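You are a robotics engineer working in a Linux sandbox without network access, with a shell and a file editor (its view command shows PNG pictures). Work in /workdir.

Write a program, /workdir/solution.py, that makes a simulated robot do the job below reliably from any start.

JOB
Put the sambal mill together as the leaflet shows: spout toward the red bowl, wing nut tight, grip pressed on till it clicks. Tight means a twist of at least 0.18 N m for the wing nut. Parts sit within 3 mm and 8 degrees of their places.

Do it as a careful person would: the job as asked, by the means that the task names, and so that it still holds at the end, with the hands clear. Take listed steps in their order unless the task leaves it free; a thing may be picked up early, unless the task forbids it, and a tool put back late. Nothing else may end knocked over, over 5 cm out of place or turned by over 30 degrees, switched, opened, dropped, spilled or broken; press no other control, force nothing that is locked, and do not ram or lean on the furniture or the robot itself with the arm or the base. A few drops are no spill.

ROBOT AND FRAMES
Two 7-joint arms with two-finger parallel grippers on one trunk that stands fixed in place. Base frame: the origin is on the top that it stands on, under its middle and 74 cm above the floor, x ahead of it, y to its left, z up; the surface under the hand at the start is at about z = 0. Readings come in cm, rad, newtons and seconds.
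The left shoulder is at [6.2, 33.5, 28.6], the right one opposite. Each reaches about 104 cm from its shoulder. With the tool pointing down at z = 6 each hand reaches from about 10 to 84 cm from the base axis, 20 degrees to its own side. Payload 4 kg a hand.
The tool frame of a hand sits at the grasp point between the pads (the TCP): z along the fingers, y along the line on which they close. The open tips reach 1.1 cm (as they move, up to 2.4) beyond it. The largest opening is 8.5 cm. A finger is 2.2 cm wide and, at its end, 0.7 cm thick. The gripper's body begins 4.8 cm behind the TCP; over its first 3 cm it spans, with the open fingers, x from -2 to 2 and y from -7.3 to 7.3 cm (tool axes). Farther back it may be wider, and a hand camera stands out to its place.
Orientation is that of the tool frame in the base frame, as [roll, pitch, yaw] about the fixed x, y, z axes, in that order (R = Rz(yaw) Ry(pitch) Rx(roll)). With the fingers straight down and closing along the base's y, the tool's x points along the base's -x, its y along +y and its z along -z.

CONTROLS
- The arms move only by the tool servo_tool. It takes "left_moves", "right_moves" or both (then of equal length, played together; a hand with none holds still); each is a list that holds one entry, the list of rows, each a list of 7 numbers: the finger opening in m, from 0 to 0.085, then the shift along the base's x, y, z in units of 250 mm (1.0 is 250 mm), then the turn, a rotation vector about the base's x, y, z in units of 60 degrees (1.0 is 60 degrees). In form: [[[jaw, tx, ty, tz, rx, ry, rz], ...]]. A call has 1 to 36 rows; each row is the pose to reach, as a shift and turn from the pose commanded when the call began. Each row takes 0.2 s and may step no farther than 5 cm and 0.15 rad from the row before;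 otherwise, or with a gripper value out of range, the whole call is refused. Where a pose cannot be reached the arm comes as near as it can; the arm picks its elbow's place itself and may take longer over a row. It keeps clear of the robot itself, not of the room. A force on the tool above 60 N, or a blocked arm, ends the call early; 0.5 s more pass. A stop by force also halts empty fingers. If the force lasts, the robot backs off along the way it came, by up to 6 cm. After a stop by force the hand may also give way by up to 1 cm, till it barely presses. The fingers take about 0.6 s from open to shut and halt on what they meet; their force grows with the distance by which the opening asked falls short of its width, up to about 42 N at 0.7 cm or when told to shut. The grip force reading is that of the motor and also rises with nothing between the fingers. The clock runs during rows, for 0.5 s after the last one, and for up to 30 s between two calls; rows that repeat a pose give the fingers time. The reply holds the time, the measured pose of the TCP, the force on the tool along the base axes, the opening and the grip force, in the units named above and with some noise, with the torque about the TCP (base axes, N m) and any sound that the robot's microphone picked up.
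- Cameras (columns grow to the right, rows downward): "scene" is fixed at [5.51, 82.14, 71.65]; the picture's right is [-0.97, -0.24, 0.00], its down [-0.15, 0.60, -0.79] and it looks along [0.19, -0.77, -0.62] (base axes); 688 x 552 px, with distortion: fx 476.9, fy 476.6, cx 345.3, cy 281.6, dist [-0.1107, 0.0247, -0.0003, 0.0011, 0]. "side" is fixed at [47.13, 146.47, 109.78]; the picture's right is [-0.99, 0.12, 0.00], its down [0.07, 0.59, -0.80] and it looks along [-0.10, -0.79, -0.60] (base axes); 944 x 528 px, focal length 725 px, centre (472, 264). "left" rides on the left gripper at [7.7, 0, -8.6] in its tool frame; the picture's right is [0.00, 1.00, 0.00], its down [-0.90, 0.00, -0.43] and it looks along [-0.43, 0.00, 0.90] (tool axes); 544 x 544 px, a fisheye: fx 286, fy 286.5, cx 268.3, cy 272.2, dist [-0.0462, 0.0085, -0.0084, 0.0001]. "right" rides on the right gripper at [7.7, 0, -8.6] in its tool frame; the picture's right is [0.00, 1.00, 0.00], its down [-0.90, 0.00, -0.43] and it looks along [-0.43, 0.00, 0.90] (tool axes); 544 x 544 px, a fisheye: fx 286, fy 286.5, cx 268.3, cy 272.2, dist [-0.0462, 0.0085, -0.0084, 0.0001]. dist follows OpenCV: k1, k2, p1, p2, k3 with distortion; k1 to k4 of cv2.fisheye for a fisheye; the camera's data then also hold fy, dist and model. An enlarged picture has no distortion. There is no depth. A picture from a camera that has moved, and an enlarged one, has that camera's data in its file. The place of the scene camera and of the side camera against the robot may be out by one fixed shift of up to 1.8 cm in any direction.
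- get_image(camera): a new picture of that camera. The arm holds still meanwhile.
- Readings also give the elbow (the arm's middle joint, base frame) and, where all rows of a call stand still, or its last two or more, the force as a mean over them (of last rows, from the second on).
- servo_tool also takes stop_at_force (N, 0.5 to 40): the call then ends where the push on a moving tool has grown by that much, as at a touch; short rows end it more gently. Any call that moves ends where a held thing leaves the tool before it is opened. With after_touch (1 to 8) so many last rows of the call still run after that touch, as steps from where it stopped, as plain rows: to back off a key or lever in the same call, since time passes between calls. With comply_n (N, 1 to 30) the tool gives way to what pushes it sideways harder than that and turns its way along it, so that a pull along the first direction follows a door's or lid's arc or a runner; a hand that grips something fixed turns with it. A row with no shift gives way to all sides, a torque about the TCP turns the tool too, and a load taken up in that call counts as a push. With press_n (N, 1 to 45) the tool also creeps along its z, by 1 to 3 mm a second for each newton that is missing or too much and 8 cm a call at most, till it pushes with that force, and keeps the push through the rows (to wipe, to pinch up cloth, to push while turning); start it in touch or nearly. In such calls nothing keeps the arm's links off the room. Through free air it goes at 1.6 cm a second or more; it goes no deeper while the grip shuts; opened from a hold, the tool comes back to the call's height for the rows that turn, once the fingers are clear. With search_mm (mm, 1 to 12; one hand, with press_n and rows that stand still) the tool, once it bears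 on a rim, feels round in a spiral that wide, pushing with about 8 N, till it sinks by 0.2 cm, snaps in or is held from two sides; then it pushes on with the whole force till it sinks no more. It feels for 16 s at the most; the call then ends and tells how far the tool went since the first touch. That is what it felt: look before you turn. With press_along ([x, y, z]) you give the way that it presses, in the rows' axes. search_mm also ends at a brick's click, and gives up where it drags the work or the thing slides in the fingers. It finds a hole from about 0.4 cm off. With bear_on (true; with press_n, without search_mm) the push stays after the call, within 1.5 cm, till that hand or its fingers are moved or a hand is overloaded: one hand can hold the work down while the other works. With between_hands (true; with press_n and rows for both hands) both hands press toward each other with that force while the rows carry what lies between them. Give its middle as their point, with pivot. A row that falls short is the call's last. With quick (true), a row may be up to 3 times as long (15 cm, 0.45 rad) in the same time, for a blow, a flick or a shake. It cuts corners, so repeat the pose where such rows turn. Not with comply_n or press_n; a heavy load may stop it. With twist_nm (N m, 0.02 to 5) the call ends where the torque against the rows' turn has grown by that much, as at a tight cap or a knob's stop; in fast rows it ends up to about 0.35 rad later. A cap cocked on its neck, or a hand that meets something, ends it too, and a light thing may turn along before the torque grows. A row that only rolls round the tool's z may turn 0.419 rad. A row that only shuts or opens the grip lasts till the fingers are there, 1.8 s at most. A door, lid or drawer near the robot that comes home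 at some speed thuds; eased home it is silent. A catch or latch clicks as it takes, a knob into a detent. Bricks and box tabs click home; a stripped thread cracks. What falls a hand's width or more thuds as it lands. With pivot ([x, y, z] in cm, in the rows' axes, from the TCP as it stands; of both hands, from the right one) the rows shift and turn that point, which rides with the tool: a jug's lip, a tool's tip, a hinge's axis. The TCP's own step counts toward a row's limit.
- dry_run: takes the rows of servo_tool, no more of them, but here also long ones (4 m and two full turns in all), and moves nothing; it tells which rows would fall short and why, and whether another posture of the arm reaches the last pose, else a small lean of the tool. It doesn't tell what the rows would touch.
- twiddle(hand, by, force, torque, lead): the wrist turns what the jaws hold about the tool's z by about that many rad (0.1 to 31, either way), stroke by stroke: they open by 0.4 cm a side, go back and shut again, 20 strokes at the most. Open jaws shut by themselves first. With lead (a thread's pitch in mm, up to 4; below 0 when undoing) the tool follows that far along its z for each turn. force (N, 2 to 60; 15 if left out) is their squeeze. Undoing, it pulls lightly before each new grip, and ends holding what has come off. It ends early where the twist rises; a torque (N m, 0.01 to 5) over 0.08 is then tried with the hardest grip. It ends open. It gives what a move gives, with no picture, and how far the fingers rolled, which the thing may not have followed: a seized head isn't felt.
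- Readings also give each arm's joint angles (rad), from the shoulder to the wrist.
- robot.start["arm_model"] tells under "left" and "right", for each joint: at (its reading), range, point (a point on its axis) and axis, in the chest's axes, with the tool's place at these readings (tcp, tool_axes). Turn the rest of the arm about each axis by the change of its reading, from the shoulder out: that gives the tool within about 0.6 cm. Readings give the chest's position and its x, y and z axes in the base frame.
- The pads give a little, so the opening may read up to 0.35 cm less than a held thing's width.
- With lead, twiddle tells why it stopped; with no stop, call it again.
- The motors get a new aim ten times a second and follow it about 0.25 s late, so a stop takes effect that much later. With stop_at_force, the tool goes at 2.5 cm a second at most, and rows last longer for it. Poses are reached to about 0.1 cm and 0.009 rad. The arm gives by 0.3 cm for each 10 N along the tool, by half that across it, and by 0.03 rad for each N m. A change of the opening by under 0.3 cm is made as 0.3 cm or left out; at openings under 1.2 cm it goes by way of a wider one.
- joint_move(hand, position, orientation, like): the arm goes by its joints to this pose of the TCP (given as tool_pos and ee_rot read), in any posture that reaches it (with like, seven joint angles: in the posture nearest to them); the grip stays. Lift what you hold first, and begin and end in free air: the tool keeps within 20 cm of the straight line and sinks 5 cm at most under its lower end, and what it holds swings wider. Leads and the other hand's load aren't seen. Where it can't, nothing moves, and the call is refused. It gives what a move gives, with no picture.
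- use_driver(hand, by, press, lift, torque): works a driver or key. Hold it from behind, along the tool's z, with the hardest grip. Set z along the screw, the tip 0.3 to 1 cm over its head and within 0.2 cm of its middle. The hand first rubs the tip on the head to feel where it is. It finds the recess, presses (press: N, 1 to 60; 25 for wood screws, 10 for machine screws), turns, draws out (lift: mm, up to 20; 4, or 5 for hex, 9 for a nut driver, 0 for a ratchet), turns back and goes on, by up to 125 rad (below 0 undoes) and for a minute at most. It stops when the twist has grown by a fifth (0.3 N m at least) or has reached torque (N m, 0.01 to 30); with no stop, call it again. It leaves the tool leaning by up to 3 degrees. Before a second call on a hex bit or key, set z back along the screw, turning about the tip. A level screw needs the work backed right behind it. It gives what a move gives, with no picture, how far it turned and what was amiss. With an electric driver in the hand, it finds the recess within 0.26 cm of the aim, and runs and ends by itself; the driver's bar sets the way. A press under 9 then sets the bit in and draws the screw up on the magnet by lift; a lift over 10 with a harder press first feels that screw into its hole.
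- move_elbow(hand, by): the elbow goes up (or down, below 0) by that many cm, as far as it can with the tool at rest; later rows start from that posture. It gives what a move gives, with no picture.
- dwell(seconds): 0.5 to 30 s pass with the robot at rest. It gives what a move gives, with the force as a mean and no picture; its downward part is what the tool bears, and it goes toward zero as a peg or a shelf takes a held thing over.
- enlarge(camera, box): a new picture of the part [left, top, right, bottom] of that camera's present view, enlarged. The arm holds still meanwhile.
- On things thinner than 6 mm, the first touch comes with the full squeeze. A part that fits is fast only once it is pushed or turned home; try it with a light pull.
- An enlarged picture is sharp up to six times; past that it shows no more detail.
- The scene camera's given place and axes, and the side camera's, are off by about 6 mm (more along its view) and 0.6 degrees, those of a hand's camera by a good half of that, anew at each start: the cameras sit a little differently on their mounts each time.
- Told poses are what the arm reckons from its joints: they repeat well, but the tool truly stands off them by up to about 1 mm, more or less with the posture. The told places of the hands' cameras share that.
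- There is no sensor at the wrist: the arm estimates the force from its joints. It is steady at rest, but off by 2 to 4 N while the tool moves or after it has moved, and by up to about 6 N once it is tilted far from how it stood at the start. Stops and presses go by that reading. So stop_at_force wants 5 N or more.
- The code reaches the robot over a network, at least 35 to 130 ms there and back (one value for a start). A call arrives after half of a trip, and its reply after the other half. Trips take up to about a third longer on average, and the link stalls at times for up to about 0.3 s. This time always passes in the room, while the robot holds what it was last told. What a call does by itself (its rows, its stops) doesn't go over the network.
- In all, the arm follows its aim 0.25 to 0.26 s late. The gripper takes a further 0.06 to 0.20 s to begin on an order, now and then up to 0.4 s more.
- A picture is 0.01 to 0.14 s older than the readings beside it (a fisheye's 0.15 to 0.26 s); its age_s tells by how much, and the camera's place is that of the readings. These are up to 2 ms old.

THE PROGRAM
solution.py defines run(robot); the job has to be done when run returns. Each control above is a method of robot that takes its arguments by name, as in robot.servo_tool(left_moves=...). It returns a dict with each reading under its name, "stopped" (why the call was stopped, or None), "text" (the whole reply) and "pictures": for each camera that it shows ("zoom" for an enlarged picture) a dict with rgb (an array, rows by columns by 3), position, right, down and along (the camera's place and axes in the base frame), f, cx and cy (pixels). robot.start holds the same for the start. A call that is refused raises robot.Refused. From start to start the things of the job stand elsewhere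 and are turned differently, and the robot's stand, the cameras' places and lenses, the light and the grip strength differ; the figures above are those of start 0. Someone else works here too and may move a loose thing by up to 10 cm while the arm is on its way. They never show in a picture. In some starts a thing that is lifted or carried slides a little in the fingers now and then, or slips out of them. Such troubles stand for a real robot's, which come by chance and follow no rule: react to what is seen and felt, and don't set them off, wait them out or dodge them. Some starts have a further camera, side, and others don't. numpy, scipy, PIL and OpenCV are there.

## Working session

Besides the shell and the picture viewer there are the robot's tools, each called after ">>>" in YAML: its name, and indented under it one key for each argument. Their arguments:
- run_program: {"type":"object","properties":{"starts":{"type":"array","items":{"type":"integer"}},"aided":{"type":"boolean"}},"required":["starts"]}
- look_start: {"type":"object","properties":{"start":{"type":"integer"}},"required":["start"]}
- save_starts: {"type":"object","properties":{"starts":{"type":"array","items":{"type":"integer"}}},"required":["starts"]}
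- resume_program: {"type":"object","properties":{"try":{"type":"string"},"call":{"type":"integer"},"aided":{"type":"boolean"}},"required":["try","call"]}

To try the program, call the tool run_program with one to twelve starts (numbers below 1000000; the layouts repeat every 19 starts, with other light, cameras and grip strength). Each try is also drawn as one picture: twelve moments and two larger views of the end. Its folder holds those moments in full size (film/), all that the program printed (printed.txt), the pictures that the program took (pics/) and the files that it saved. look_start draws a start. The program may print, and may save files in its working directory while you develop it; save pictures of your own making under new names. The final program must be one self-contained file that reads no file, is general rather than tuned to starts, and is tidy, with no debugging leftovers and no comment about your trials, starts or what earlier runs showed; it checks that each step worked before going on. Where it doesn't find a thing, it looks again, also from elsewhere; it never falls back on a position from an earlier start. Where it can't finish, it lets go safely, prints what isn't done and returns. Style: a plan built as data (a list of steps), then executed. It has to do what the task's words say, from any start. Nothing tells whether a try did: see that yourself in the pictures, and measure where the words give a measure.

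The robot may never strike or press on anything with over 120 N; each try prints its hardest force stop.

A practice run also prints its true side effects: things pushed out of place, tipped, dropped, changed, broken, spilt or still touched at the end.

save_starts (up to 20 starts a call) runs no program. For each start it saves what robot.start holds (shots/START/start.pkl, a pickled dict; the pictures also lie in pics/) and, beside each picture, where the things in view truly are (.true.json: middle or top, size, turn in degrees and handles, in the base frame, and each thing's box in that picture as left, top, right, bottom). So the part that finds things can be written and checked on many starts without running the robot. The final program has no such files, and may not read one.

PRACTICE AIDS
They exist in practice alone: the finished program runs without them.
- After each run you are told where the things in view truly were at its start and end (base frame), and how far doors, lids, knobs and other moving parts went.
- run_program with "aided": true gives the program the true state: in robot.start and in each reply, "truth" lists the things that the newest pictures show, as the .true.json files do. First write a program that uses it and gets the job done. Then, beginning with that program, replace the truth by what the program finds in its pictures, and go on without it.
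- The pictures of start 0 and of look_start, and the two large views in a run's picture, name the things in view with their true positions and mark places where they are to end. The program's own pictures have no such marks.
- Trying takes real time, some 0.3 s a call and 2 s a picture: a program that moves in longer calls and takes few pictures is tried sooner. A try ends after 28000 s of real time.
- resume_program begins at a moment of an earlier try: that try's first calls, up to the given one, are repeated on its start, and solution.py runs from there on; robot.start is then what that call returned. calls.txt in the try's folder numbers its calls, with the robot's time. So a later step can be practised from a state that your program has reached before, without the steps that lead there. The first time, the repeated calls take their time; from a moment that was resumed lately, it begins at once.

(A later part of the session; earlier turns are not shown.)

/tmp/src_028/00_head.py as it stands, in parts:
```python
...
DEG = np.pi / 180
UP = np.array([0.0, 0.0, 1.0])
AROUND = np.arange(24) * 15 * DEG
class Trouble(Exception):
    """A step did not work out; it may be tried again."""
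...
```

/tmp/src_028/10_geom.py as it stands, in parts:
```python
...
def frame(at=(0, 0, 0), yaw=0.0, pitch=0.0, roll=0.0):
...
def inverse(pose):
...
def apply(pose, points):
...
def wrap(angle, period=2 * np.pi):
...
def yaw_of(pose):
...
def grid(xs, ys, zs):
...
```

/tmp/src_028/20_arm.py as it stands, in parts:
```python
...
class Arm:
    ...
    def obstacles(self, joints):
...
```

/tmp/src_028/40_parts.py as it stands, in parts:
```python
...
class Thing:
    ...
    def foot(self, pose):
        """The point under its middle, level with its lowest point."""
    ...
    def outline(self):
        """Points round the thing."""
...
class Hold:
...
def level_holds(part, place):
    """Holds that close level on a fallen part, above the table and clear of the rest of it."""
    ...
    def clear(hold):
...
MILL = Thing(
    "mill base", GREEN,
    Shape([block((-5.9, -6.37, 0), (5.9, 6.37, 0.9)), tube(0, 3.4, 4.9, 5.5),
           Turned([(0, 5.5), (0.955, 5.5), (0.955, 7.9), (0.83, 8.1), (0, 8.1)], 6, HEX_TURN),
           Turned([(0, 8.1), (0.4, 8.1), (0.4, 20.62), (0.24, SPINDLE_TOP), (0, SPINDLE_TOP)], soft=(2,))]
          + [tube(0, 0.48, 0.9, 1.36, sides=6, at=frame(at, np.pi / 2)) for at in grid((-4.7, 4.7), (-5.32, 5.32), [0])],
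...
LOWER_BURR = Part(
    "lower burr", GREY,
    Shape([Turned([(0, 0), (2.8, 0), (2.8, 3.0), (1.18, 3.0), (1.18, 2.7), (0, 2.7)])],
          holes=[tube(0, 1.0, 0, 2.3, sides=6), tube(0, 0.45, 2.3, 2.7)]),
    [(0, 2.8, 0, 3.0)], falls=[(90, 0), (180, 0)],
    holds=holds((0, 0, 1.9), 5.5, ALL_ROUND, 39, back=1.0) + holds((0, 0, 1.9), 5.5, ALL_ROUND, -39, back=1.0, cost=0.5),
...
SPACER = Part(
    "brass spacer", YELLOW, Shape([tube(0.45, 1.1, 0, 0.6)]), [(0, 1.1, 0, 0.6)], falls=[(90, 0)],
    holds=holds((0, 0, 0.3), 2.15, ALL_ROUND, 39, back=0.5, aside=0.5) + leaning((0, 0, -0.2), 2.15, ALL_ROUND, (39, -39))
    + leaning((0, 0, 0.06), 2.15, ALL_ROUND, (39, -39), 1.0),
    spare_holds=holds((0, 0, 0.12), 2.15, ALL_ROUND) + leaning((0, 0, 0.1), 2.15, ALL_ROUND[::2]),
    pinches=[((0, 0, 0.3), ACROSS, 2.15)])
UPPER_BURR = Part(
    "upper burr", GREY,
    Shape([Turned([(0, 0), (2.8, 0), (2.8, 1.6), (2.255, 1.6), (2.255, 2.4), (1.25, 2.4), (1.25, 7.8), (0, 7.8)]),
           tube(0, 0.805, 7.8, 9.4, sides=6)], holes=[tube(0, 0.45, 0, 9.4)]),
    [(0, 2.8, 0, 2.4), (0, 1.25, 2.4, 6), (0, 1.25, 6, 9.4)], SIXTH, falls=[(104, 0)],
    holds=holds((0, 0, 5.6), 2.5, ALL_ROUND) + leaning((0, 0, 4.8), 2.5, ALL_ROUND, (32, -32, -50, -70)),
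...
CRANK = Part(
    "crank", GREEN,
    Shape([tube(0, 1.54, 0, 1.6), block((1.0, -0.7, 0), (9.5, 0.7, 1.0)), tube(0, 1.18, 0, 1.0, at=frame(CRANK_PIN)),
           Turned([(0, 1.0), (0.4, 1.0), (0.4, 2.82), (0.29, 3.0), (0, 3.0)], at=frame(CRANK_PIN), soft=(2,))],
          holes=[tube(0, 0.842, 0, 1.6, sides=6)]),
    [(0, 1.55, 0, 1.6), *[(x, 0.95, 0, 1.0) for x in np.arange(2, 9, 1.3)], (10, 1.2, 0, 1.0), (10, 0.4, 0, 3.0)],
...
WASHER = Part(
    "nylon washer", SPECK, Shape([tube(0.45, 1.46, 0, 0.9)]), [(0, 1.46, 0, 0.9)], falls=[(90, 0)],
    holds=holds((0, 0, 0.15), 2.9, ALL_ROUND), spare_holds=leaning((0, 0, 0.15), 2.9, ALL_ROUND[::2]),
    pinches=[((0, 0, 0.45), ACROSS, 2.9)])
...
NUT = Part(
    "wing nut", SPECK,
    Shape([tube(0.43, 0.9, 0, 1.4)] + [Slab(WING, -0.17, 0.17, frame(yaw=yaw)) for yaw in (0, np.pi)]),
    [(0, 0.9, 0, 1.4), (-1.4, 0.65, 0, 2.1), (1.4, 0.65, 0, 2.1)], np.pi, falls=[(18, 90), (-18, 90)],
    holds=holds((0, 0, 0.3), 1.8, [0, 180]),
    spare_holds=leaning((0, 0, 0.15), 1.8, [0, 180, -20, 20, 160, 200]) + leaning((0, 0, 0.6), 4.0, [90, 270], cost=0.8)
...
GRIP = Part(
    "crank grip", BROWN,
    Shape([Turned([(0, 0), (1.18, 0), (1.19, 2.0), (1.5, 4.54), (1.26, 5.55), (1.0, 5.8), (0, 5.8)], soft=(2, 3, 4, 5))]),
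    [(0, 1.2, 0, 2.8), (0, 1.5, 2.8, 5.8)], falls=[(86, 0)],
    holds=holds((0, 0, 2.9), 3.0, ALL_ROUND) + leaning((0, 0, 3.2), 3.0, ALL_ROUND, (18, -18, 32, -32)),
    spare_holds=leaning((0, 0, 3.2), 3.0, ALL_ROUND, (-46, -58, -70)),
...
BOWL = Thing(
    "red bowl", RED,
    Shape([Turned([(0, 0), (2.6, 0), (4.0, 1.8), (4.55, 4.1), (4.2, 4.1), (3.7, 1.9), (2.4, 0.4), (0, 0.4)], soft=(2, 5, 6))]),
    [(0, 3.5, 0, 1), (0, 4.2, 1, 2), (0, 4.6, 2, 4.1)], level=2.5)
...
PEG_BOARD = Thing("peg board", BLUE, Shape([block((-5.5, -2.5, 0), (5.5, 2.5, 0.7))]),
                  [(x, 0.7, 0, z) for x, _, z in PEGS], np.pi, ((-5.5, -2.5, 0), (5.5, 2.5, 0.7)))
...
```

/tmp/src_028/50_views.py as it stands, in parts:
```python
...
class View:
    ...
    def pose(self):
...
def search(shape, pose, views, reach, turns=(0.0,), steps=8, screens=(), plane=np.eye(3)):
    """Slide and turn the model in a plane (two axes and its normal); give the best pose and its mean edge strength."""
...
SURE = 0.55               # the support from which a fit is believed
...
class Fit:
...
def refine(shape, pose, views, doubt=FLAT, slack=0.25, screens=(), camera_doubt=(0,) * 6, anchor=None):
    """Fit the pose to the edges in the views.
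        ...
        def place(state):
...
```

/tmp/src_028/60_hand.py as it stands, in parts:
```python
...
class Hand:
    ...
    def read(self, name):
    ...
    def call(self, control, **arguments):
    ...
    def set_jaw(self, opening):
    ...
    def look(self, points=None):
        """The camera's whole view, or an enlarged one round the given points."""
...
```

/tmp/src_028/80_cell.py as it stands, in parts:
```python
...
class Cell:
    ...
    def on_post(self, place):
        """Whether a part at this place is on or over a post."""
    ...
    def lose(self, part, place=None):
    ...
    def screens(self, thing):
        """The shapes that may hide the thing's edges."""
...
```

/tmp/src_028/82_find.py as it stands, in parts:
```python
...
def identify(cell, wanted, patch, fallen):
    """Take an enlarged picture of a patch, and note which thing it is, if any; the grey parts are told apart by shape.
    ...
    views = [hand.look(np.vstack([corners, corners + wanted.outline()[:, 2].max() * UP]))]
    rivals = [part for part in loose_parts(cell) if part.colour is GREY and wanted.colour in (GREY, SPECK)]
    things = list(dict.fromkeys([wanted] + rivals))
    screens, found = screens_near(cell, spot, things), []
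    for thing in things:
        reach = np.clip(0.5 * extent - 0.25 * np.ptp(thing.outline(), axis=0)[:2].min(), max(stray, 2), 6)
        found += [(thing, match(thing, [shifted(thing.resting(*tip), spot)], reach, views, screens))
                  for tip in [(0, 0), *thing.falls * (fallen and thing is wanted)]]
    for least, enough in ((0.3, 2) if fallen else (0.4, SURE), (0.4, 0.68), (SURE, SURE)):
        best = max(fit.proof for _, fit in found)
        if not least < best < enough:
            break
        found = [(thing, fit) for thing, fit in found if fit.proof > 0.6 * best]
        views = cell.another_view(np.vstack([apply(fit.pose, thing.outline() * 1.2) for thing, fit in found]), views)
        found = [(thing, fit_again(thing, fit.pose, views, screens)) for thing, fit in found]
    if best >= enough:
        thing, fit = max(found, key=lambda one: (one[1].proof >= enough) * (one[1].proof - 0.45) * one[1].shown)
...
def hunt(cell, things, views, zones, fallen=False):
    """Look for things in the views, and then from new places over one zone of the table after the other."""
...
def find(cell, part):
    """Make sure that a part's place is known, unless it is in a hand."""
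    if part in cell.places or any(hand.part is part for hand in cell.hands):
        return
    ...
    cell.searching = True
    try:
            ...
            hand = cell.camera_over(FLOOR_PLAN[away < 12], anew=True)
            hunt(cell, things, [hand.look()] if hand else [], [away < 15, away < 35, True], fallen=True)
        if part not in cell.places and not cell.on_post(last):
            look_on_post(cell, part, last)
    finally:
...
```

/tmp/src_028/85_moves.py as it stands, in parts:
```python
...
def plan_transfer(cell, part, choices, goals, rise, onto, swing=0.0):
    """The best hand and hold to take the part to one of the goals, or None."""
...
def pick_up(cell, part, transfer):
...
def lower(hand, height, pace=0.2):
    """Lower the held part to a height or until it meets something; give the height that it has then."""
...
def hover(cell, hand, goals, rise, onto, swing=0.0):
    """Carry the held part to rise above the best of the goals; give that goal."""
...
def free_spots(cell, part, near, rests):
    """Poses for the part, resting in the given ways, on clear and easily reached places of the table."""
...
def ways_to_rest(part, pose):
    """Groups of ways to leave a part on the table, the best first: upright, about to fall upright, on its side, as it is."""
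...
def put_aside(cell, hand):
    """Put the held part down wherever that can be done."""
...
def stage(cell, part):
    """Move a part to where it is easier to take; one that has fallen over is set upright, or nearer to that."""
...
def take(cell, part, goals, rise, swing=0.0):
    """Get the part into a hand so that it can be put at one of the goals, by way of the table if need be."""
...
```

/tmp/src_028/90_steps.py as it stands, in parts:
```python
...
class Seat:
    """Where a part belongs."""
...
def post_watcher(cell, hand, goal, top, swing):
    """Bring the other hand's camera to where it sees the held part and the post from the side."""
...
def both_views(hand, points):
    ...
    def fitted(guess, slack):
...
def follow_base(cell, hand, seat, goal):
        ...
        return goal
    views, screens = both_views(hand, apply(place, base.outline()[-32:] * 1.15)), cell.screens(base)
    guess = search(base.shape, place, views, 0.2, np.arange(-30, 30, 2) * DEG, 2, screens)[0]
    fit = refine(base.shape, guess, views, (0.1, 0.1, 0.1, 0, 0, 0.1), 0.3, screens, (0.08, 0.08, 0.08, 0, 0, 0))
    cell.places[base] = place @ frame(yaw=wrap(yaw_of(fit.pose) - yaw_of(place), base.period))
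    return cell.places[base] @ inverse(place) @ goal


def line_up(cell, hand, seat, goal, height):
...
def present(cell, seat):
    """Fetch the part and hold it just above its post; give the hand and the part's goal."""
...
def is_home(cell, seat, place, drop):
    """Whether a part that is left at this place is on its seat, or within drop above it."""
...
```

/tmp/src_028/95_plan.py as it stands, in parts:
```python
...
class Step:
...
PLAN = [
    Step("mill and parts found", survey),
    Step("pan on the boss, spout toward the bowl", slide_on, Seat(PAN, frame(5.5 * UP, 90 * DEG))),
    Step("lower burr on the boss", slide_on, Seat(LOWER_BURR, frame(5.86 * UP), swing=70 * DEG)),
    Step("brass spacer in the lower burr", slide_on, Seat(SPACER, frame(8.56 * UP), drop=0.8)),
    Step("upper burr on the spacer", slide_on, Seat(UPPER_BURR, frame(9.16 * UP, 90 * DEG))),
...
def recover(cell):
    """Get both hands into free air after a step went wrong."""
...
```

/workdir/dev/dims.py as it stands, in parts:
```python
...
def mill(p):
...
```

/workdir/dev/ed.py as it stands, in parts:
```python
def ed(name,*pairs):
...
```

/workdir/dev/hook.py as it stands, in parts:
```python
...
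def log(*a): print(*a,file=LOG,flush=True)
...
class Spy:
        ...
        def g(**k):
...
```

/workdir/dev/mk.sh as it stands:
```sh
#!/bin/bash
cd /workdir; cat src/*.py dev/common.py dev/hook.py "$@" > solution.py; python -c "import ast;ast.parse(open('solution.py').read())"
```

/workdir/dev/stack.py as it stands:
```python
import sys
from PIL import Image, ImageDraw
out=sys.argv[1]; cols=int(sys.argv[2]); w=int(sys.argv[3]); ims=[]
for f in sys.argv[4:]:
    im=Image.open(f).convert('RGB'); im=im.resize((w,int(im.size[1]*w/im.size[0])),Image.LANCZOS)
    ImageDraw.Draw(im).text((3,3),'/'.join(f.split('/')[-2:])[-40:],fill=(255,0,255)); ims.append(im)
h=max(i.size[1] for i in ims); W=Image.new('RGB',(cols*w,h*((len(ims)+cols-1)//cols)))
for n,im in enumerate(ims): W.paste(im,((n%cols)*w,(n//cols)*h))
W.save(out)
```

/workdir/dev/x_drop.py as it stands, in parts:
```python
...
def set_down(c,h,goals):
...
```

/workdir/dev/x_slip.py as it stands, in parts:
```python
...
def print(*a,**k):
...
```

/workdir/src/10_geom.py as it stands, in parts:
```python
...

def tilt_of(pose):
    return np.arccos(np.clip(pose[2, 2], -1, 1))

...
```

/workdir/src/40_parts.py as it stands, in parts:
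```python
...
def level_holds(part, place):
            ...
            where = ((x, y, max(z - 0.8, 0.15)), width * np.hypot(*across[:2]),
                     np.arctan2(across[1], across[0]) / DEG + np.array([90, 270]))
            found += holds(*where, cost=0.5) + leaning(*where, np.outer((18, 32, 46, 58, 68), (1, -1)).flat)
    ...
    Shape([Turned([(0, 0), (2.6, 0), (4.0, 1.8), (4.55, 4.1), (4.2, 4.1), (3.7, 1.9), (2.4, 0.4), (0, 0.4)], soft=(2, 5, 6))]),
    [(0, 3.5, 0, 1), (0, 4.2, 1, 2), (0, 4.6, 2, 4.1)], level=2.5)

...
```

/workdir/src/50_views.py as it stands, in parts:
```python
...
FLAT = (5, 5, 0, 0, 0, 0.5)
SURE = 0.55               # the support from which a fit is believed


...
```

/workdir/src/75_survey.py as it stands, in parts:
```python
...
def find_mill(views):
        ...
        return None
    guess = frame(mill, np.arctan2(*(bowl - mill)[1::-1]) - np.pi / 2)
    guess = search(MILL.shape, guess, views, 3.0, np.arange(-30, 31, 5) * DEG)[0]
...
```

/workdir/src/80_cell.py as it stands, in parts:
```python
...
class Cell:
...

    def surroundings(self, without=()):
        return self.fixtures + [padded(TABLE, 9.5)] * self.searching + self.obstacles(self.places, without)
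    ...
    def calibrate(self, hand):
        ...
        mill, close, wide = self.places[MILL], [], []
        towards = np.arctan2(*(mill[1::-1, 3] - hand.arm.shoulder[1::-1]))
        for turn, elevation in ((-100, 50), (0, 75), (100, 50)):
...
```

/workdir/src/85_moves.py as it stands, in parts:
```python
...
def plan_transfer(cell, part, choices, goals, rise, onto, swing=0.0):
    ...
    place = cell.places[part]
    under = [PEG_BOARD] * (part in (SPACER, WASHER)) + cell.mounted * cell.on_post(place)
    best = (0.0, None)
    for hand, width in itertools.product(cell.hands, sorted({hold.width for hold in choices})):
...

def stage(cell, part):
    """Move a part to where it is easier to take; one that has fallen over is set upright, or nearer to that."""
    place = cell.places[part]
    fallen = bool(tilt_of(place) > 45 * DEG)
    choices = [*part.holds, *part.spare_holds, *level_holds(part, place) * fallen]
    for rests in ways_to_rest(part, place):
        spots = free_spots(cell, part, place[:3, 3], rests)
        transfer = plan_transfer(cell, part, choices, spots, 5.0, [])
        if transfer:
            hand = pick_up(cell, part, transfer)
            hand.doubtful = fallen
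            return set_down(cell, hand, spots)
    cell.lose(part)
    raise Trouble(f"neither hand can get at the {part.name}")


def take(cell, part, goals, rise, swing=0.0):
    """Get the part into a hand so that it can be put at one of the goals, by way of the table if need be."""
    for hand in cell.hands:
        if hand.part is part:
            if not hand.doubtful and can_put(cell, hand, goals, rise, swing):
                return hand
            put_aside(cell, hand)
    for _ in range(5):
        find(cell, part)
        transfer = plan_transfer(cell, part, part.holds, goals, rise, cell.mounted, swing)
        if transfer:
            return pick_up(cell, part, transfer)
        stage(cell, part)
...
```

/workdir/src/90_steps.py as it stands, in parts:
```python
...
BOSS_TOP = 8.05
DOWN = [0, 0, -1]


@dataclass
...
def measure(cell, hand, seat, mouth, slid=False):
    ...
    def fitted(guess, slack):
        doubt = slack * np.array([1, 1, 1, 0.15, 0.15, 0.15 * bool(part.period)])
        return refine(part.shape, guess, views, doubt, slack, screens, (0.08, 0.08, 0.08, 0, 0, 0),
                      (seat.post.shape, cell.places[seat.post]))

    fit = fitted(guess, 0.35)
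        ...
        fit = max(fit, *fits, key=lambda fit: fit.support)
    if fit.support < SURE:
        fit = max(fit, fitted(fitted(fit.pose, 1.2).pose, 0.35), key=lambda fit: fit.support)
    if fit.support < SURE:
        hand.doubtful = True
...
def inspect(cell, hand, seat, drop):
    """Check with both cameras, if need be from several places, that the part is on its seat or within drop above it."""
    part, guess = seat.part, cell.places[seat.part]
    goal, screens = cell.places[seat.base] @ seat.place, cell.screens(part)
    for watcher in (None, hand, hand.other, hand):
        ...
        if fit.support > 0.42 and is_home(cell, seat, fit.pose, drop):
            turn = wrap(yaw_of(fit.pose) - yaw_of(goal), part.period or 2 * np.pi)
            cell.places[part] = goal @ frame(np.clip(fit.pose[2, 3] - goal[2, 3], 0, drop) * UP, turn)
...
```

```bash
cd /workdir && python - <<'EOF'
exec(open('/workdir/dev/ed.py').read())
ed('90',('''    views, screens = both_views(hand, apply(place, base.outline()[-32:] * 1.15))''','''    cell.places[base] = place @ frame(yaw=wrap'''),
'''    views, screens = both_views(hand, apply(place, base.outline()[-32:] * 1.15)), cell.screens(base)
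    guess = search(base.shape, place, views, 0.2, np.arange(-30, 30, 2) * DEG, 2, screens)[0]
    if seat.post is base:
        fit = refine(base.shape, frame(place[:3, 3], yaw_of(guess)), views, (0, 0, 0.1, 0, 0, 0.1), 0.5, screens)
    else:
        fit = refine(base.shape, guess, views, (0.1, 0.1, 0.1, 0, 0, 0.1), 0.3, screens, CAMERA_PLAY)
''')
EOF
sed -n '/^def follow_base/,/^def line_up/p' src/90_steps.py; cat dev/ed.py
```

```text
def follow_base(cell, hand, seat, goal):
    """Measure how the seat's base stands turned on the spindle; give the goal turned with it."""
    base, place = seat.base, cell.places[seat.base]
    if base is MILL:
        return goal
    views, screens = both_views(hand, apply(place, base.outline()[-32:] * 1.15)), cell.screens(base)
    guess = search(base.shape, place, views, 0.2, np.arange(-30, 30, 2) * DEG, 2, screens)[0]
    if seat.post is base:
        fit = refine(base.shape, frame(place[:3, 3], yaw_of(guess)), views, (0, 0, 0.1, 0, 0, 0.1), 0.5, screens)
    else:
        fit = refine(base.shape, guess, views, (0.1, 0.1, 0.1, 0, 0, 0.1), 0.3, screens, CAMERA_PLAY)
    cell.places[base] = place @ frame(yaw=wrap(yaw_of(fit.pose) - yaw_of(place), base.period))
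    return cell.places[base] @ inverse(place) @ goal


def line_up(cell, hand, seat, goal, height):
def ed(name,*pairs):
    import glob
    p,=glob.glob(f'/workdir/src/{name}*') if not name.endswith('.py') else ['/workdir/'+name]; s=open(p).read()
    for old,new in zip(pairs[::2],pairs[1::2]):
        if isinstance(old,tuple):
            a=s.index(old[0]); b=s.index(old[1],a+1) if old[1] else len(s); s=s[:a]+new+s[b:]
        else:
            assert s.count(old)==1,(name,s.count(old),old); s=s.replace(old,new)
    open(p,'w').write(s)
```

```bash
cd /workdir && python - <<'EOF'
exec(open('/workdir/dev/ed.py').read())
ed('90','''DOWN = [0, 0, -1]
''','''DOWN = [0, 0, -1]
CAMERA_PLAY = (0.08, 0.08, 0.08, 0, 0, 0)     # how far a calibrated camera may still be from its told place
''',
'''        return refine(part.shape, guess, views, doubt, slack, screens, (0.08, 0.08, 0.08, 0, 0, 0),
                      (seat.post.shape, cell.places[seat.post]))
''','''        return refine(part.shape, guess, views, doubt, slack, screens, CAMERA_PLAY, (seat.post.shape, cell.places[seat.post]))
''',
'''    if fit.support < SURE:
        fit = max(fit, fitted(fitted(fit.pose, 1.2).pose, 0.35), key=lambda fit: fit.support)
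''','''    if fit.support < CLEAR:
        fit = max(fit, fitted(fitted(fit.pose, 1.2).pose, 0.35), key=lambda fit: fit.support)
''',
('''    part, guess = seat.part, cell.places[seat.part]
    goal, screens''','''            turn = wrap(yaw_of(fit.pose) - yaw_of(goal)'''),
'''    part, guess, screens = seat.part, cell.places[seat.part], cell.screens(seat.part)
    for watcher in (None, hand, hand.other, hand):
        if watcher:
            cell.failed.append((watcher.other, watcher.other.joints))
            post_watcher(cell, watcher, guess, guess[2, 3] + part.outline()[:, 2].max(), 0.0)
        views = both_views(hand, apply(guess, part.outline() * 1.2))
        start = search(part.shape, guess, views, 0.2, np.arange(-45, 46, 5) * DEG, 2, screens)[0] if part is NUT else guess
        fit = refine(part.shape, start, views, (0.3, 0.3, 0.5, 0.05, 0.05, 0.1 * bool(part.period)), 0.6, screens)
        if part is GRIP and fit.support > SURE:
            hub = cell.places[CRANK][:3, 3]
            cell.places[CRANK] = frame(hub, bearing(fit.pose[:3, 3] - hub))
        if fit.support > 0.42 and is_home(cell, seat, fit.pose, drop):
            goal = cell.places[seat.base] @ seat.place
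''')
ed('50','''SURE = 0.55               # the support from which a fit is believed
''','''SURE, CLEAR = 0.55, 0.68  # the support from which a fit is believed, and from which no better one is sought
''')
ed('10','''def tilt_of(pose):''','''def bearing(vector):
    return np.arctan2(vector[1], vector[0])


def tilt_of(pose):''')
ed('75','np.arctan2(*(bowl - mill)[1::-1])','bearing(bowl - mill)')
ed('80','np.arctan2(*(mill[1::-1, 3] - hand.arm.shoulder[1::-1]))','bearing(mill[:3, 3] - hand.arm.shoulder)')
ed('40','np.arctan2(across[1], across[0]) / DEG','bearing(across) / DEG',
'[(0, 3.5, 0, 1), (0, 4.2, 1, 2), (0, 4.6, 2, 4.1)], level=2.5)','[(0, 3.0, 0, 0.4), (0, 3.5, 0, 1, 2.6), (0, 4.2, 1, 2, 3.1), (0, 4.6, 2, 4.1, 3.7)], level=2.5)')
ed('82','(0.4, 0.68)','(0.4, CLEAR)',
'''            hunt(cell, things, [hand.look()] if hand else [], [away < 15, away < 35, True], fallen=True)
''','''            views = [hand.look()] if hand else []
            hunt(cell, things, views, [away < 15], fallen=True)
            if part not in cell.places and BOWL in cell.places:
                identify(cell, part, apply(cell.places[BOWL], grid((-1, 1), (-1, 1), [0.4])), fallen=True)
            hunt(cell, things, views, [away < 35, True], fallen=True)
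''')
ed('85',('def stage(cell, part):','def take('),'''def stage(cell, part):
    """Move a part to where it is easier to take; tell whether that could be done.

    One that has fallen over is set upright, or nearer to that.
    """
    place = cell.places[part]
    fallen = bool(tilt_of(place) > 45 * DEG)
    choices = [*part.holds, *part.spare_holds, *level_holds(part, place) * fallen]
    for rests in ways_to_rest(part, place):
        spots = free_spots(cell, part, place[:3, 3], rests)
        transfer = plan_transfer(cell, part, choices, spots, 5.0, [])
        if transfer:
            hand = pick_up(cell, part, transfer)
            hand.doubtful = fallen
            set_down(cell, hand, spots)
            return True
    return False


def neighbours(cell, part):
    """The loose parts that may keep the fingers from a part, the nearest first."""
    spot = part.foot(cell.places[part]) + UP
    gaps = {other: min(obstacle(spot) for obstacle in cell.obstacles([other]))
            for other in loose_parts(cell) if other is not part and other in cell.places}
    return sorted((other for other in gaps if gaps[other] < 8), key=gaps.get)


''',
'''        stage(cell, part)
    raise''','''        if not any(stage(cell, one) for one in [part] + neighbours(cell, part)):
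            cell.lose(part)
            raise Trouble(f"neither hand can get at the {part.name}")
    raise''',
'''    under = [PEG_BOARD] * (part in (SPACER, WASHER)) + cell.mounted * cell.on_post(place)
''','''    under = [thing for thing in (PEG_BOARD, BOWL) if cell.gap(thing, place[:3, 3]) < 1.5] + cell.mounted * cell.on_post(place)
''',
'''    spot = part.foot(cell.places[part]) + UP
    gaps = {other: min(obstacle(spot) for obstacle in cell.obstacles([other]))
            for other in loose_parts(cell) if other is not part and other in cell.places}
''','''    spot = part.foot(cell.places[part]) + UP
    gaps = {other: cell.gap(other, spot) for other in loose_parts(cell) if other is not part}
''')
ed('80','''    def surroundings(self''','''    def gap(self, thing, point):
        return min((obstacle(point) for obstacle in self.obstacles([thing])), default=np.inf)

    def surroundings(self''')
EOF
grep -n "def hunt" -A12 src/82_find.py | head -16; cat dev/x_drop.py | head -50
```

```text
78:def hunt(cell, things, views, zones, fallen=False):
79-    """Look for things in the views, and then from new places over one zone of the table after the other."""
80-    table = table_round(cell.places[MILL], 1.5)
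81-    for obstacle in cell.fixtures + cell.obstacles([LEAFLET]) + [hand.arm.column for hand in cell.hands]:
82-        table &= obstacle(FLOOR_PLAN + UP) > 0.5
83-    tried = []
84-    for zone in zones:
85-        unseen = zone & table
86-        while True:
87-            for thing in things:
88-                for _ in range(4):
89-                    fresh = [] if thing in cell.places else [
90-                        patch for patch in patches(views, thing, table, zone, cell.places) if not any(
# dev: drop parts and recover them
def truth_now(c,part):
    t=DEV['T'].get(part.name); return t and (t['tilt'],t['foot_top_z'][0],np.round(t['centre'][:2]).tolist())
def spacer_test(c):
    part=SPACER; spots=free_spots(c,part,c.places[part][:3,3],[part.resting()])
    set_down(c,pick_up(c,part,plan_transfer(c,part,holds((0,0,.12),2.15,ALL_ROUND),spots,5.,[])),spots)
    for off,z in [(.1,.05),(-.1,.05),(-.3,.05),(.3,.05),(.1,.15),(-.1,.15),(-.3,.15),(0,.0)]:
      for lean in (39,):
        try:
            recover(c); find(c,part); place=c.places[part]
            hs=[h for yaw in ALL_ROUND for h in holds(apply(frame((0,0,z),yaw*DEG),(off,0,0)),2.15,[yaw],lean,aside=1.1)]
            h=grasp(c,part,plan_transfer(c,part,hs,place[None],5.,[])); w=h.width; f=h.read('wrist_force')[2]; lift(c,h)
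            v=h.look(apply(h.load,part.outline()*1.5)); t=DEV['T'][part.name]
            print('spacer',off,z,'w',w,h.width,'Fz',f,'err',np.round(np.array(t['centre'])-apply(h.load,.3*UP),2),'tilt',t['tilt'])
            lower(h,.4,1.); lower(h,0.,.1); let_go(c,h,place)
        except Trouble as e: print('spacer',off,z,'T',e)
def drop_test(c,_):
    key=int(c.places[MILL][0,3]*100); rng=np.random.default_rng(key)
    if SPACER_TEST(c): return spacer_test(c)
    for part in [NUT,GRIP,CRANK,UPPER_BURR,LOWER_BURR,HOPPER]:
        seat={s.seat.part:s.seat for s in FULL[1:]}[part]
        if seat.base is not MILL: seat=Seat(part,frame(17*UP))
        try:
            recover(c); find(c,part); place=c.places[part]
            spots=free_spots(c,part,place[:3,3]*.6+c.places[MILL][:3,3]*.4,[part.resting()]); spots=spots[apply(inverse(c.places[MILL]),spots[:,:3,3])[:,0]>-22]
            tr=plan_transfer(c,part,part.holds,shifted(spots,8*UP),5.,[]) or plan_transfer(c,part,part.spare_holds,shifted(spots,8*UP),5.,[])
            if not tr: print(part.name,'no plan'); continue
            h=pick_up(c,part,tr); hover(c,h,shifted(spots,8*UP),5.,[])
            step=np.r_[rng.normal(0,.6,2),.3,rng.normal(0,.05,3)]; jaw=h.jaw/100
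            rows=[[jaw if k<2 else (h.span+.6)/100,*map(float,np.r_[step[:3]/25,step[3:]/(60*DEG)]*k)] for k in range(1,5)]
            h.call('servo_tool',**{h.side+'_moves':[rows]}); h.note_aim(None); h.call('dwell',seconds=3); h.sounds.clear()
        except Trouble as e: print(part.name,'T0',e); continue
        c.robot.get_image(camera='scene'); print('*',part.name,'fell',truth_now(c,part)); log('** FELL',part.name,truth_now(c,part))
        for k in range(4):
            try:
                recover(c); h,goal=present(c,seat); h.look(); t=DEV['T'][part.name]
                print('  presented',k,'tilt',t['tilt'],'off',np.round(true_pose(t)[:2,3]-c.places[MILL][:2,3],2)); break
            except Trouble as e: print('  T',e); log('  TROUBLE',e); c.failed+=[(h,h.joints) for h in c.hands]
        c.failed.clear()
        try:
            recover(c)
            for h in c.hands:
                if h.part: put_aside(c,h)
        except Trouble as e: print('  T2',e)
FULL=list(PLAN)
PLAN[1:]=[Step('drop',drop_test)]
_set_down=set_down
def set_down(c,h,goals):
    p=h.part; _set_down(c,h,goals); g=c.places.get(p,c.last_seen.get(p)); h.call('dwell',seconds=1); h.look(); log('** SET',p.name,round(tilt_of(g)/DEG),g[:3,3],truth_now(c,p))
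    if h.doubtful: print('  set',round(tilt_of(g)/DEG),'->',truth_now(c,p)[0])
```

```bash
cd /workdir && cat > dev/x_bowl.py <<'EOF'
# dev: drop parts into the bowl or beside others
def truth_now(c,part):
    c.robot.get_image(camera='scene'); c.hands[0].look(); t=DEV['T'].get(part.name); m=inverse(c.places[MILL])
    return t['tilt'],t['foot_top_z'][0],np.round(apply(m,np.array(t['centre']))[:2]).astype(int).tolist()
def bowl_test(c,_):
    rng=np.random.default_rng(int(abs(c.places[MILL][0,3])*1e4))
    for part,where in [(NUT,'near'),(WASHER,'near'),(SPACER,'bowl'),(WASHER,'bowl'),(NUT,'bowl'),(GRIP,'bowl')]:
        seat={s.seat.part:s.seat for s in FULL[1:]}[part]
        if seat.base is not MILL: seat=Seat(part,frame(17*UP))
        try:
            recover(c); find(c,part)
            if where=='bowl': at=[apply(c.places[MILL],np.r_[rng.normal(0,.7),12.5,5.])]
            else:
                o=[UPPER_BURR,LOWER_BURR][part is WASHER]; at=[c.places[o][:3,3]+frame(yaw=a)[:3,0]*4.7+3.2*UP for a in AROUND[::3]]
            spots=np.array([frame(p,a) for p in at for a in AROUND[::2]])
            tr=plan_transfer(c,part,part.holds,spots,3.,[]) or plan_transfer(c,part,part.spare_holds,spots,3.,[])
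            if not tr: print(part.name,'no plan'); continue
            h=pick_up(c,part,tr); g=hover(c,h,spots,3.,[]); lower(h,g[2,3],.5); h.set_jaw(h.span+.6); h.call('dwell',seconds=2); h.sounds.clear(); recover(c)
        except Trouble as e: print(part.name,'T0',e); continue
        print('*',part.name,where,truth_now(c,part)); log('** FELL',part.name,truth_now(c,part)); n=0; ok=False
        while n<5:
            try:
                recover(c); h,goal=present(c,seat); ok=True; print('  presented',n); break
            except Trouble as e: print('  T',e); log('  TROUBLE',e); c.failed+=[(h,h.joints) for h in c.hands]; n+=e.cost
        c.failed.clear()
        if not ok and where=='bowl': return
        try:
            recover(c)
            for h in c.hands:
                if h.part: put_aside(c,h)
        except Trouble as e: print('  T2',e)
FULL=list(PLAN)
PLAN[2:]=[Step('bowl',bowl_test)]
_stage=stage
def stage(c,p):
    r=_stage(c,p); print('  stage',p.name,r); return r
EOF
bash dev/mk.sh dev/x_bowl.py dev/h_log.py; python dev/t_plan.py 0 5 16 | cut -c1-200
```

```text
0 spout:r19w0.4 lower:l39 brass:r39 upper:l0 hoppe:l30 crank:l0w1.6 nylon:l0 wing:STAGE l32w1.8 crank:r0 (6s)
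5 spout:l19w0.4 lower:r39 brass:l39 upper:l0 hoppe:l30 crank:l0w1.6 nylon:STAGE l32 wing:r0w1.8 crank:r18 (7s)
16 spout:l19w0.4 lower:l39 brass:l39 upper:l0 hoppe:l30 crank:STAGE r46w1.6 nylon:l0 wing:STAGE r18w1.8 crank:r0 (9s)
```

>>> run_program:
  starts: [2,5,9,13]
  aided: true

```text
start 2: the program ran to its end; ended at 1606 s after 620 calls; force stops 0; side effects: none; picture: runs/029_start2/film.png
truly, at the start (base frame, cm): spouted pan middle [43.2, 16.2, 1.2], turned -91.0 degrees; lower burr middle [34.8, 39.8, 1.5], turned -105.0 degrees; brass spacer middle [25.7, -13.8, 1.9], turned -104.0 degrees; upper burr middle [11.3, -24.7, 4.7], turned 89.0 degrees; hopper middle [43.0, -21.7, 2.9], turned 170.0 degrees; crank middle [11.2, 8.6, 1.5], turned -99.0 degrees; nylon washer middle [24.4, -19.2, 2.1], turned -104.0 degrees; wing nut middle [23.3, 25.7, 1.0], turned -118.0 degrees; crank grip middle [19.6, 40.4, 2.9], turned 141.0 degrees; peg board middle [25.1, -16.5, 1.0], turned -104.0 degrees; sambal bowl middle [29.0, 14.5, 2.1], turned 180.0 degrees
truly, at the end (base frame, cm): spouted pan middle [29.1, 4.9, 6.7], turned -90.0 degrees; lower burr middle [26.2, 44.6, 1.5], turned -102.0 degrees; brass spacer middle [29.4, 15.6, 1.0], turned -61.0 degrees; upper burr middle [11.3, -24.7, 4.7], turned 89.0 degrees; hopper middle [43.0, -21.7, 2.9], turned 170.0 degrees; crank middle [11.2, 8.6, 1.5], turned -99.0 degrees; nylon washer middle [42.9, 3.9, 0.5], turned -38.0 degrees; wing nut middle [10.9, -12.1, 1.0], turned -121.0 degrees; crank grip middle [19.6, 40.4, 2.9], turned 141.0 degrees; sealed chilli tub middle [45.0, -47.0, 4.0], turned -90.0 degrees; sealed shallot tub middle [45.0, 53.0, 4.0], turned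 -90.0 degrees
* wing nut near (0, 0.0, [-16, -24])
  stage wing nut True
  presented 0
* nylon washer near (0, 0.0, [9, 34])
  T the nylon washer is no longer where it was
  T the nylon washer is no longer where it was
  presented 2
* brass spacer bowl (0, 0.7, [0, 13])
  stage brass spacer False
  T neither hand can get at the brass spacer
  stage brass spacer False
  T neither hand can get at the brass spacer
  stage brass spacer False
  T neither hand can get at the brass spacer
  stage brass spacer False
  T neither hand can get at the brass spacer
  stage brass spacer False
  T neither hand can get at the brass spacer
The mill is assembled.

start 5: the program ran to its end; ended at 1095 s after 433 calls; force stops 0; side effects: none; picture: runs/029_start5/film.png
truly, at the start (base frame, cm): spouted pan middle [25.5, 24.0, 1.2], turned -78.0 degrees; lower burr middle [9.4, 4.7, 1.5], turned -87.0 degrees; brass spacer middle [12.2, -17.1, 1.9], turned -101.0 degrees; upper burr middle [-0.5, -13.9, 4.7], turned -154.0 degrees; hopper middle [30.4, -29.6, 2.9], turned 23.0 degrees; crank middle [30.8, -16.1, 1.5], turned 167.0 degrees; nylon washer middle [11.1, -22.6, 2.1], turned -101.0 degrees; wing nut middle [11.3, 12.5, 1.0], turned -27.0 degrees; crank grip middle [12.7, 25.8, 2.9], turned 4.0 degrees; sambal bowl middle [24.0, 9.5, 2.1], turned 180.0 degrees; leaflet middle [55.1, -14.0, 13.3], turned -94.0 degrees
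truly, at the end (base frame, cm): spouted pan middle [24.0, -0.1, 6.7], turned -90.0 degrees; lower burr middle [9.4, 4.7, 1.5], turned -87.0 degrees; brass spacer middle [22.9, 10.3, 1.0], turned -30.0 degrees; upper burr middle [-0.5, -13.9, 4.7], turned -154.0 degrees; hopper middle [30.4, -29.6, 2.9], turned 23.0 degrees; crank middle [30.8, -16.1, 1.5], turned 167.0 degrees; nylon washer middle [3.0, 16.1, 0.5], turned 141.0 degrees; wing nut middle [42.9, 20.0, 1.0], turned -120.0 degrees; crank grip middle [12.7, 25.8, 2.9], turned 4.0 degrees; sealed shallot tub middle [40.0, 48.0, 4.0], turned -90.0 degrees; sealed chilli tub middle [40.0, -52.0, 4.0], turned -90.0 degrees
* wing nut near (0, 0.0, [-29, -11])
  T the wing nut is no longer where it was
  presented 1
* nylon washer near (0, 0.0, [-11, 3])
  presented 0
* brass spacer bowl (0, 0.7, [-1, 12])
  stage brass spacer False
  T neither hand can get at the brass spacer
  stage brass spacer False
  T neither hand can get at the brass spacer
  stage brass spacer False
  T neither hand can get at the brass spacer
  stage brass spacer False
  T neither hand can get at the brass spacer
  stage brass spacer False
  T neither hand can get at the brass spacer
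The mill is assembled.

start 9: the program ran to its end; ended at 1336 s after 557 calls; force stops 0; side effects: none; picture: runs/029_start9/film.png
truly, at the start (base frame, cm): spouted pan middle [35.6, 50.3, 1.2], turned -26.0 degrees; lower burr middle [32.8, 26.1, 1.5], turned 16.0 degrees; brass spacer middle [10.6, 11.4, 1.9], turned -100.0 degrees; upper burr middle [28.5, 35.0, 4.7], turned 172.0 degrees; hopper middle [21.7, 3.6, 2.9], turned -62.0 degrees; crank middle [-3.3, 17.8, 1.5], turned -112.0 degrees; nylon washer middle [9.6, 5.9, 2.1], turned -100.0 degrees; wing nut middle [17.9, 54.1, 1.0], turned 105.0 degrees; crank grip middle [5.5, 68.5, 2.9], turned 19.0 degrees; leaflet middle [48.2, 18.6, 13.3], turned -90.0 degrees
truly, at the end (base frame, cm): spouted pan middle [19.0, 24.9, 6.7], turned -90.0 degrees; lower burr middle [34.9, 52.1, 1.5], turned 15.0 degrees; brass spacer middle [20.1, 36.2, 1.8], turned -49.0 degrees; upper burr middle [51.0, 51.8, 4.7], turned -157.0 degrees; hopper middle [21.7, 3.6, 2.9], turned -62.0 degrees; crank middle [-3.3, 17.8, 1.5], turned -112.0 degrees; nylon washer middle [31.0, 12.0, 0.5], turned -16.0 degrees; wing nut middle [15.0, -12.1, 1.0], turned -1.0 degrees; crank grip middle [5.5, 68.5, 2.9], turned 19.0 degrees; sealed chilli tub middle [35.0, -27.0, 4.0], turned -90.0 degrees
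* wing nut near (0, 0.0, [13, 15])
  presented 0
* nylon washer near (0, 0.0, [18, 3])
  stage nylon washer False
  stage lower burr True
  stage nylon washer True
  presented 0
* brass spacer bowl (90, 0.3, [1, 13])
  stage brass spacer False
  stage upper burr True
  stage brass spacer False
  T neither hand can get at the brass spacer
  stage brass spacer False
  T neither hand can get at the brass spacer
  T the brass spacer is nowhere to be seen
The mill is assembled.

start 13: the program ran to its end; ended at 1574 s after 616 calls; force stops 0; side effects: none; picture: runs/029_start13/film.png
truly, at the start (base frame, cm): spouted pan middle [35.0, 32.8, 1.2], turned 117.0 degrees; lower burr middle [6.3, 16.0, 1.5], turned -166.0 degrees; brass spacer middle [14.9, -14.3, 1.9], turned -55.0 degrees; upper burr middle [29.8, -25.6, 4.7], turned -63.0 degrees; hopper middle [43.7, -27.0, 2.9], turned -6.0 degrees; crank middle [38.0, -9.8, 1.5], turned 19.0 degrees; nylon washer middle [18.1, -18.9, 2.1], turned -55.0 degrees; wing nut middle [23.1, 41.5, 1.0], turned -161.0 degrees; crank grip middle [10.9, 8.3, 2.9], turned 117.0 degrees; sambal bowl middle [29.0, 14.5, 2.1], turned 180.0 degrees; leaflet middle [60.7, 4.6, 13.3], turned -89.0 degrees; peg board middle [16.5, -16.6, 1.0], turned -55.0 degrees
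truly, at the end (base frame, cm): spouted pan middle [29.0, 5.0, 6.7], turned -90.0 degrees; lower burr middle [6.3, 16.0, 1.5], turned -166.0 degrees; brass spacer middle [28.7, 15.7, 1.0], turned -13.0 degrees; upper burr middle [29.8, -25.6, 4.7], turned -63.0 degrees; hopper middle [43.7, -27.0, 2.9], turned -6.0 degrees; crank middle [38.0, -9.8, 1.5], turned 19.0 degrees; nylon washer middle [43.3, 3.9, 0.5], turned -75.0 degrees; wing nut middle [38.9, 24.2, 1.0], turned 0.0 degrees; crank grip middle [10.9, 8.3, 2.9], turned 117.0 degrees; sealed chilli tub middle [45.0, -47.0, 4.0], turned -90.0 degrees; sealed shallot tub middle [45.0, 53.0, 4.0], turned -90.0 degrees
* wing nut near (0, 0.0, [6, -29])
  T the wing nut is no longer where it was
  stage wing nut True
  presented 1
* nylon washer near (0, 0.0, [-16, 11])
  T the nylon washer is no longer where it was
  T the nylon washer is no longer where it was
  T the nylon washer is no longer where it was
  T the nylon washer is no longer where it was
  presented 4
* brass spacer bowl (0, 0.7, [0, 13])
  stage brass spacer False
  T neither hand can get at the brass spacer
  stage brass spacer False
  T neither hand can get at the brass spacer
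  stage brass spacer False
  T neither hand can get at the brass spacer
  stage brass spacer False
  T neither hand can get at the brass spacer
  stage brass spacer False
  T neither hand can get at the brass spacer
The mill is assembled.
```

```bash
cd /workdir && for s in 13 2 5; do echo "-- $s"; sed -n '/^\*\* FELL wing/,/^\*\* FELL brass/p' runs/029_start$s/log.txt | grep "FELL\|IDENT\|TROUBLE\|sup 0.[0-5]" | cut -c1-170; done; ls runs/029_start13/ov*{sight,ident}_washer* | tr '\n' ' '
```

```text
-- 13
** FELL wing nut (0, 0.0, [6, -29])
 IDENT wing nut [ 48. -22.] 45 | wing16 wing25 wing27 lower6 upper3 hoppe4 | 4s
 IDENT wing nut [ 35. -25.] 14 | wing84 wing30 wing38 lower20 upper22 hoppe8 wing79 | wing nut err 0.22,0 7s
    fit sight wing nut [ 0.01  0.03 -0.01] [ 0.   0.  -1.9] sup 0.37
  TROUBLE the wing nut is no longer where it was
 IDENT wing nut [ 45. -14.] 78 | wing36 wing44 wing51 lower8 upper11 hoppe7 wing19 wing31 wing33 wing38 wing24 | 22s
 IDENT wing nut [ 56. -39.] 237 | wing55 wing52 wing51 lower22 upper26 hoppe31 wing26 wing37 wing43 | 10s
 IDENT wing nut [ 35. -26.] 25 | wing80 wing23 wing33 lower17 upper17 hoppe9 wing77 | wing nut err 0.18,0 6s
** FELL nylon washer (0, 0.0, [-16, 11])
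 IDENT nylon washer [3. 5.] 34 | nylon19 nylon27 lower26 upper13 hoppe28 | 1s
 IDENT nylon washer [14. 15.] 68 | nylon89 nylon34 lower16 upper11 hoppe8 nylon61 | nylon washer err 0.18,0 4s
 IDENT peg board [ 17. -16.] 187 | peg92 peg75 brass100 nylon65 | brass spacer err 0.16,0 nylon washer err 28.72,0 BAD peg board err 0.16,0 5s
    fit sight nylon washer [-0.33  0.45 -0.02] [0. 0. 0.] sup 0.13
  TROUBLE the nylon washer is no longer where it was
 IDENT peg board [ 17. -17.] 226 | peg93 peg71 brass88 nylon62 | brass spacer err 0.17,0 peg board err 0.14,0 nylon washer err 28.61,0 BAD 5s
    fit sight nylon washer [ 0.53 -0.26  0.01] [0. 0. 0.] sup 0.12
  TROUBLE the nylon washer is no longer where it was
 IDENT peg board [ 17. -17.] 228 | peg93 peg75 brass100 nylon60 | brass spacer err 0.17,0 peg board err 0.16,0 nylon washer err 28.73,0 BAD 5s
    fit sight nylon washer [-0.05 -0.66  0.  ] [0. 0. 0.] sup 0.13
  TROUBLE the nylon washer is no longer where it was
 IDENT peg board [ 17. -17.] 215 | peg94 peg75 brass87 nylon53 nylon56 | brass spacer err 0.15,0 peg board err 0.17,0 nylon washer err 28.72,0 BAD 4s
    fit sight nylon washer [ 0.44 -0.03  0.01] [0. 0. 0.] sup 0.37
  TROUBLE the nylon washer is no longer where it was
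 IDENT peg board [ 17. -17.] 211 | peg81 peg75 brass82 nylon53 nylon51 | brass spacer err 0.20,0 peg board err 0.14,0 4s
 IDENT nylon washer [22. -2.] 17 | nylon25 nylon28 lower15 upper16 hoppe17 | 4s
 IDENT nylon washer [26. -6.] 78 | nylon26 nylon46 lower11 upper10 hoppe7 nylon35 | 7s
 IDENT nylon washer [ 7. -1.] 191 | nylon100 nylon64 lower67 upper43 hoppe40 nylon13 | 3s
 IDENT nylon washer [29. 15.] 4 | nylon31 nylon25 lower18 upper16 hoppe24 nylon16 nylon24 hoppe16 | 12s
 IDENT nylon washer [14. 14.] 60 | nylon88 nylon48 lower16 upper15 hoppe10 nylon56 | nylon washer err 0.28,0 5s
** FELL brass spacer (0, 0.7, [0, 13])
-- 2
** FELL wing nut (0, 0.0, [-16, -24])
 IDENT wing nut [ 14. -21.] 42 | wing80 wing36 wing41 lower16 upper12 hoppe10 wing61 | wing nut err 0.19,0 6s
** FELL nylon washer (0, 0.0, [9, 34])
 IDENT nylon washer [39. 36.] 44 | nylon89 nylon55 lower23 upper21 hoppe19 nylon65 nylon34 nylon54 | 5s
 IDENT nylon washer [31. 42.] 14 | nylon25 nylon43 lower15 upper17 hoppe8 nylon47 nylon36 | 5s
 IDENT nylon washer [26. 55.] 464 | nylon15 nylon23 lower3 upper8 hoppe14 | 1s
 IDENT nylon washer [29. 15.] 4 | nylon25 nylon70 lower23 upper22 hoppe29 nylon34 nylon30 | 8s
 IDENT nylon washer [38. 36.] 34 | nylon99 nylon43 lower23 upper26 hoppe14 nylon71 | nylon washer err 0.15,0 3s
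 IDENT peg board [ 24. -19.] 104 | peg95 peg78 brass100 nylon66 | brass spacer err 0.30,0 nylon washer err 51.94,0 BAD peg board err 0.19,1 4s
    fit sight nylon washer [-0.31  0.3   0.01] [0. 0. 0.] sup 0.22
  TROUBLE the nylon washer is no longer where it was
 IDENT peg board [ 25. -17.] 222 | peg95 peg69 brass89 nylon60 | brass spacer err 0.34,0 peg board err 0.13,0 nylon washer err 51.93,0 BAD 8s
    fit sight nylon washer [ 0.4  -0.29  0.01] [0. 0. 0.] sup 0.30
  TROUBLE the nylon washer is no longer where it was
 IDENT peg board [ 25. -17.] 235 | peg78 peg71 brass83 nylon51 nylon52 | brass spacer err 0.30,0 peg board err 0.12,1 8s
 IDENT nylon washer [29. 15.] 4 | nylon34 nylon28 lower21 upper18 hoppe22 nylon24 nylon24 lower17 hoppe14 | 16s
 IDENT nylon washer [12.  4.] 59 | nylon22 nylon77 lower30 upper18 hoppe8 nylon45 nylon47 | 11s
 IDENT nylon washer [48. 10.] 154 | nylon44 nylon53 lower30 upper19 hoppe19 nylon21 nylon34 | 6s
 IDENT nylon washer [ 0. 16.] 323 | nylon14 nylon15 lower4 upper7 hoppe15 | 3s
 IDENT nylon washer [46.  6.] 35 | nylon0 nylon5 lower4 upper6 hoppe6 | 3s
 IDENT nylon washer [5. 6.] 29 | nylon14 nylon27 lower9 upper11 hoppe17 | 2s
 IDENT nylon washer [46.  9.] 19 | nylon3 nylon4 lower3 upper7 hoppe6 | 3s
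 IDENT nylon washer [49. -4.] 12 | nylon9 nylon30 lower8 upper9 hoppe10 | 3s
 IDENT nylon washer [3. 8.] 25 | nylon9 nylon18 lower5 upper4 hoppe2 | 2s
 IDENT nylon washer [9. 9.] 14 | nylon51 nylon61 lower16 upper17 hoppe11 nylon22 nylon33 | 9s
 IDENT nylon washer [38. 36.] 58 | nylon98 nylon47 lower35 upper26 hoppe15 nylon64 nylon50 | nylon washer err 0.16,0 5s
** FELL brass spacer (0, 0.7, [0, 13])
-- 5
** FELL wing nut (0, 0.0, [-29, -11])
 IDENT wing nut [ -6. -13.] 31 | wing80 wing30 wing25 lower13 upper15 hoppe10 wing62 wing63 | wing nut err 0.10,1 21s
    fit sight wing nut [-0.27  0.04  0.01] [  0.    0.  -26.7] sup 0.06
  TROUBLE the wing nut is no longer where it was
 IDENT wing nut [ -6. -20.] 37 | wing75 wing34 wing31 lower19 upper18 hoppe8 wing69 | wing nut err 0.03,1 7s
** FELL nylon washer (0, 0.0, [-11, 3])
 IDENT nylon washer [13.  1.] 60 | nylon96 nylon44 lower30 upper35 hoppe17 nylon80 | nylon washer err 0.13,0 5s
 IDENT peg board [ 12. -20.] 228 | peg75 peg65 brass81 nylon55 nylon53 | brass spacer err 0.10,0 peg board err 0.20,0 8s
** FELL brass spacer (0, 0.7, [-1, 12])
runs/029_start13/ov292_ident_washer.jpg runs/029_start13/ov318_sight_washer.jpg runs/029_start13/ov334_sight_washer.jpg runs/029_start13/ov353_sight_washer.jpg runs/029_start13/ov370_sight_washer.jpg runs/029_start13/ov381_ident_washer.jpg runs/029_start13/ov389_ident_washer.jpg runs/029_start13/ov398_ident_washer.jpg runs/029_start13/ov411_ident_washer.jpg runs/029_start13/ov419_ident_washer.jpg 
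```

```bash
cd /workdir && ls runs/029_start13/ov*ident* | sed -n '/ov29/,/ov34/p' | tr '\n' ' '; ls runs/029_start2/ov*ident_washer* | tr '\n' ' '; grep -n "IDENT nylon washer \[39. 36" -B12 runs/029_start2/log.txt | grep -o "^[0-9]*-\[[0-9]* " | tail -1
```

```text
runs/029_start13/ov292_ident_washer.jpg runs/029_start13/ov312_ident_spacer.jpg runs/029_start13/ov328_ident_board.jpg runs/029_start13/ov347_ident_spacer.jpg runs/029_start2/ov238_ident_washer.jpg runs/029_start2/ov250_ident_washer.jpg runs/029_start2/ov254_ident_washer.jpg runs/029_start2/ov271_ident_washer.jpg runs/029_start2/ov279_ident_washer.jpg runs/029_start2/ov343_ident_washer.jpg runs/029_start2/ov356_ident_washer.jpg runs/029_start2/ov364_ident_washer.jpg runs/029_start2/ov369_ident_washer.jpg runs/029_start2/ov381_ident_washer.jpg runs/029_start2/ov389_ident_washer.jpg runs/029_start2/ov397_ident_washer.jpg runs/029_start2/ov403_ident_washer.jpg runs/029_start2/ov430_ident_washer.jpg 196-[236 
```

```bash
cd /workdir && python dev/stack.py /tmp/a.png 2 680 runs/029_start13/ov292_ident_washer.jpg runs/029_start2/ov430_ident_washer.jpg runs/029_start13/ov328_ident_board.jpg runs/029_start2/ov238_ident_washer.jpg runs/029_start13/ov419_ident_washer.jpg runs/029_start2/ov279_ident_washer.jpg; python -c "
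from PIL import Image; print(Image.open('/tmp/a.png').size)"
```

```text
(1360, 2040)
```

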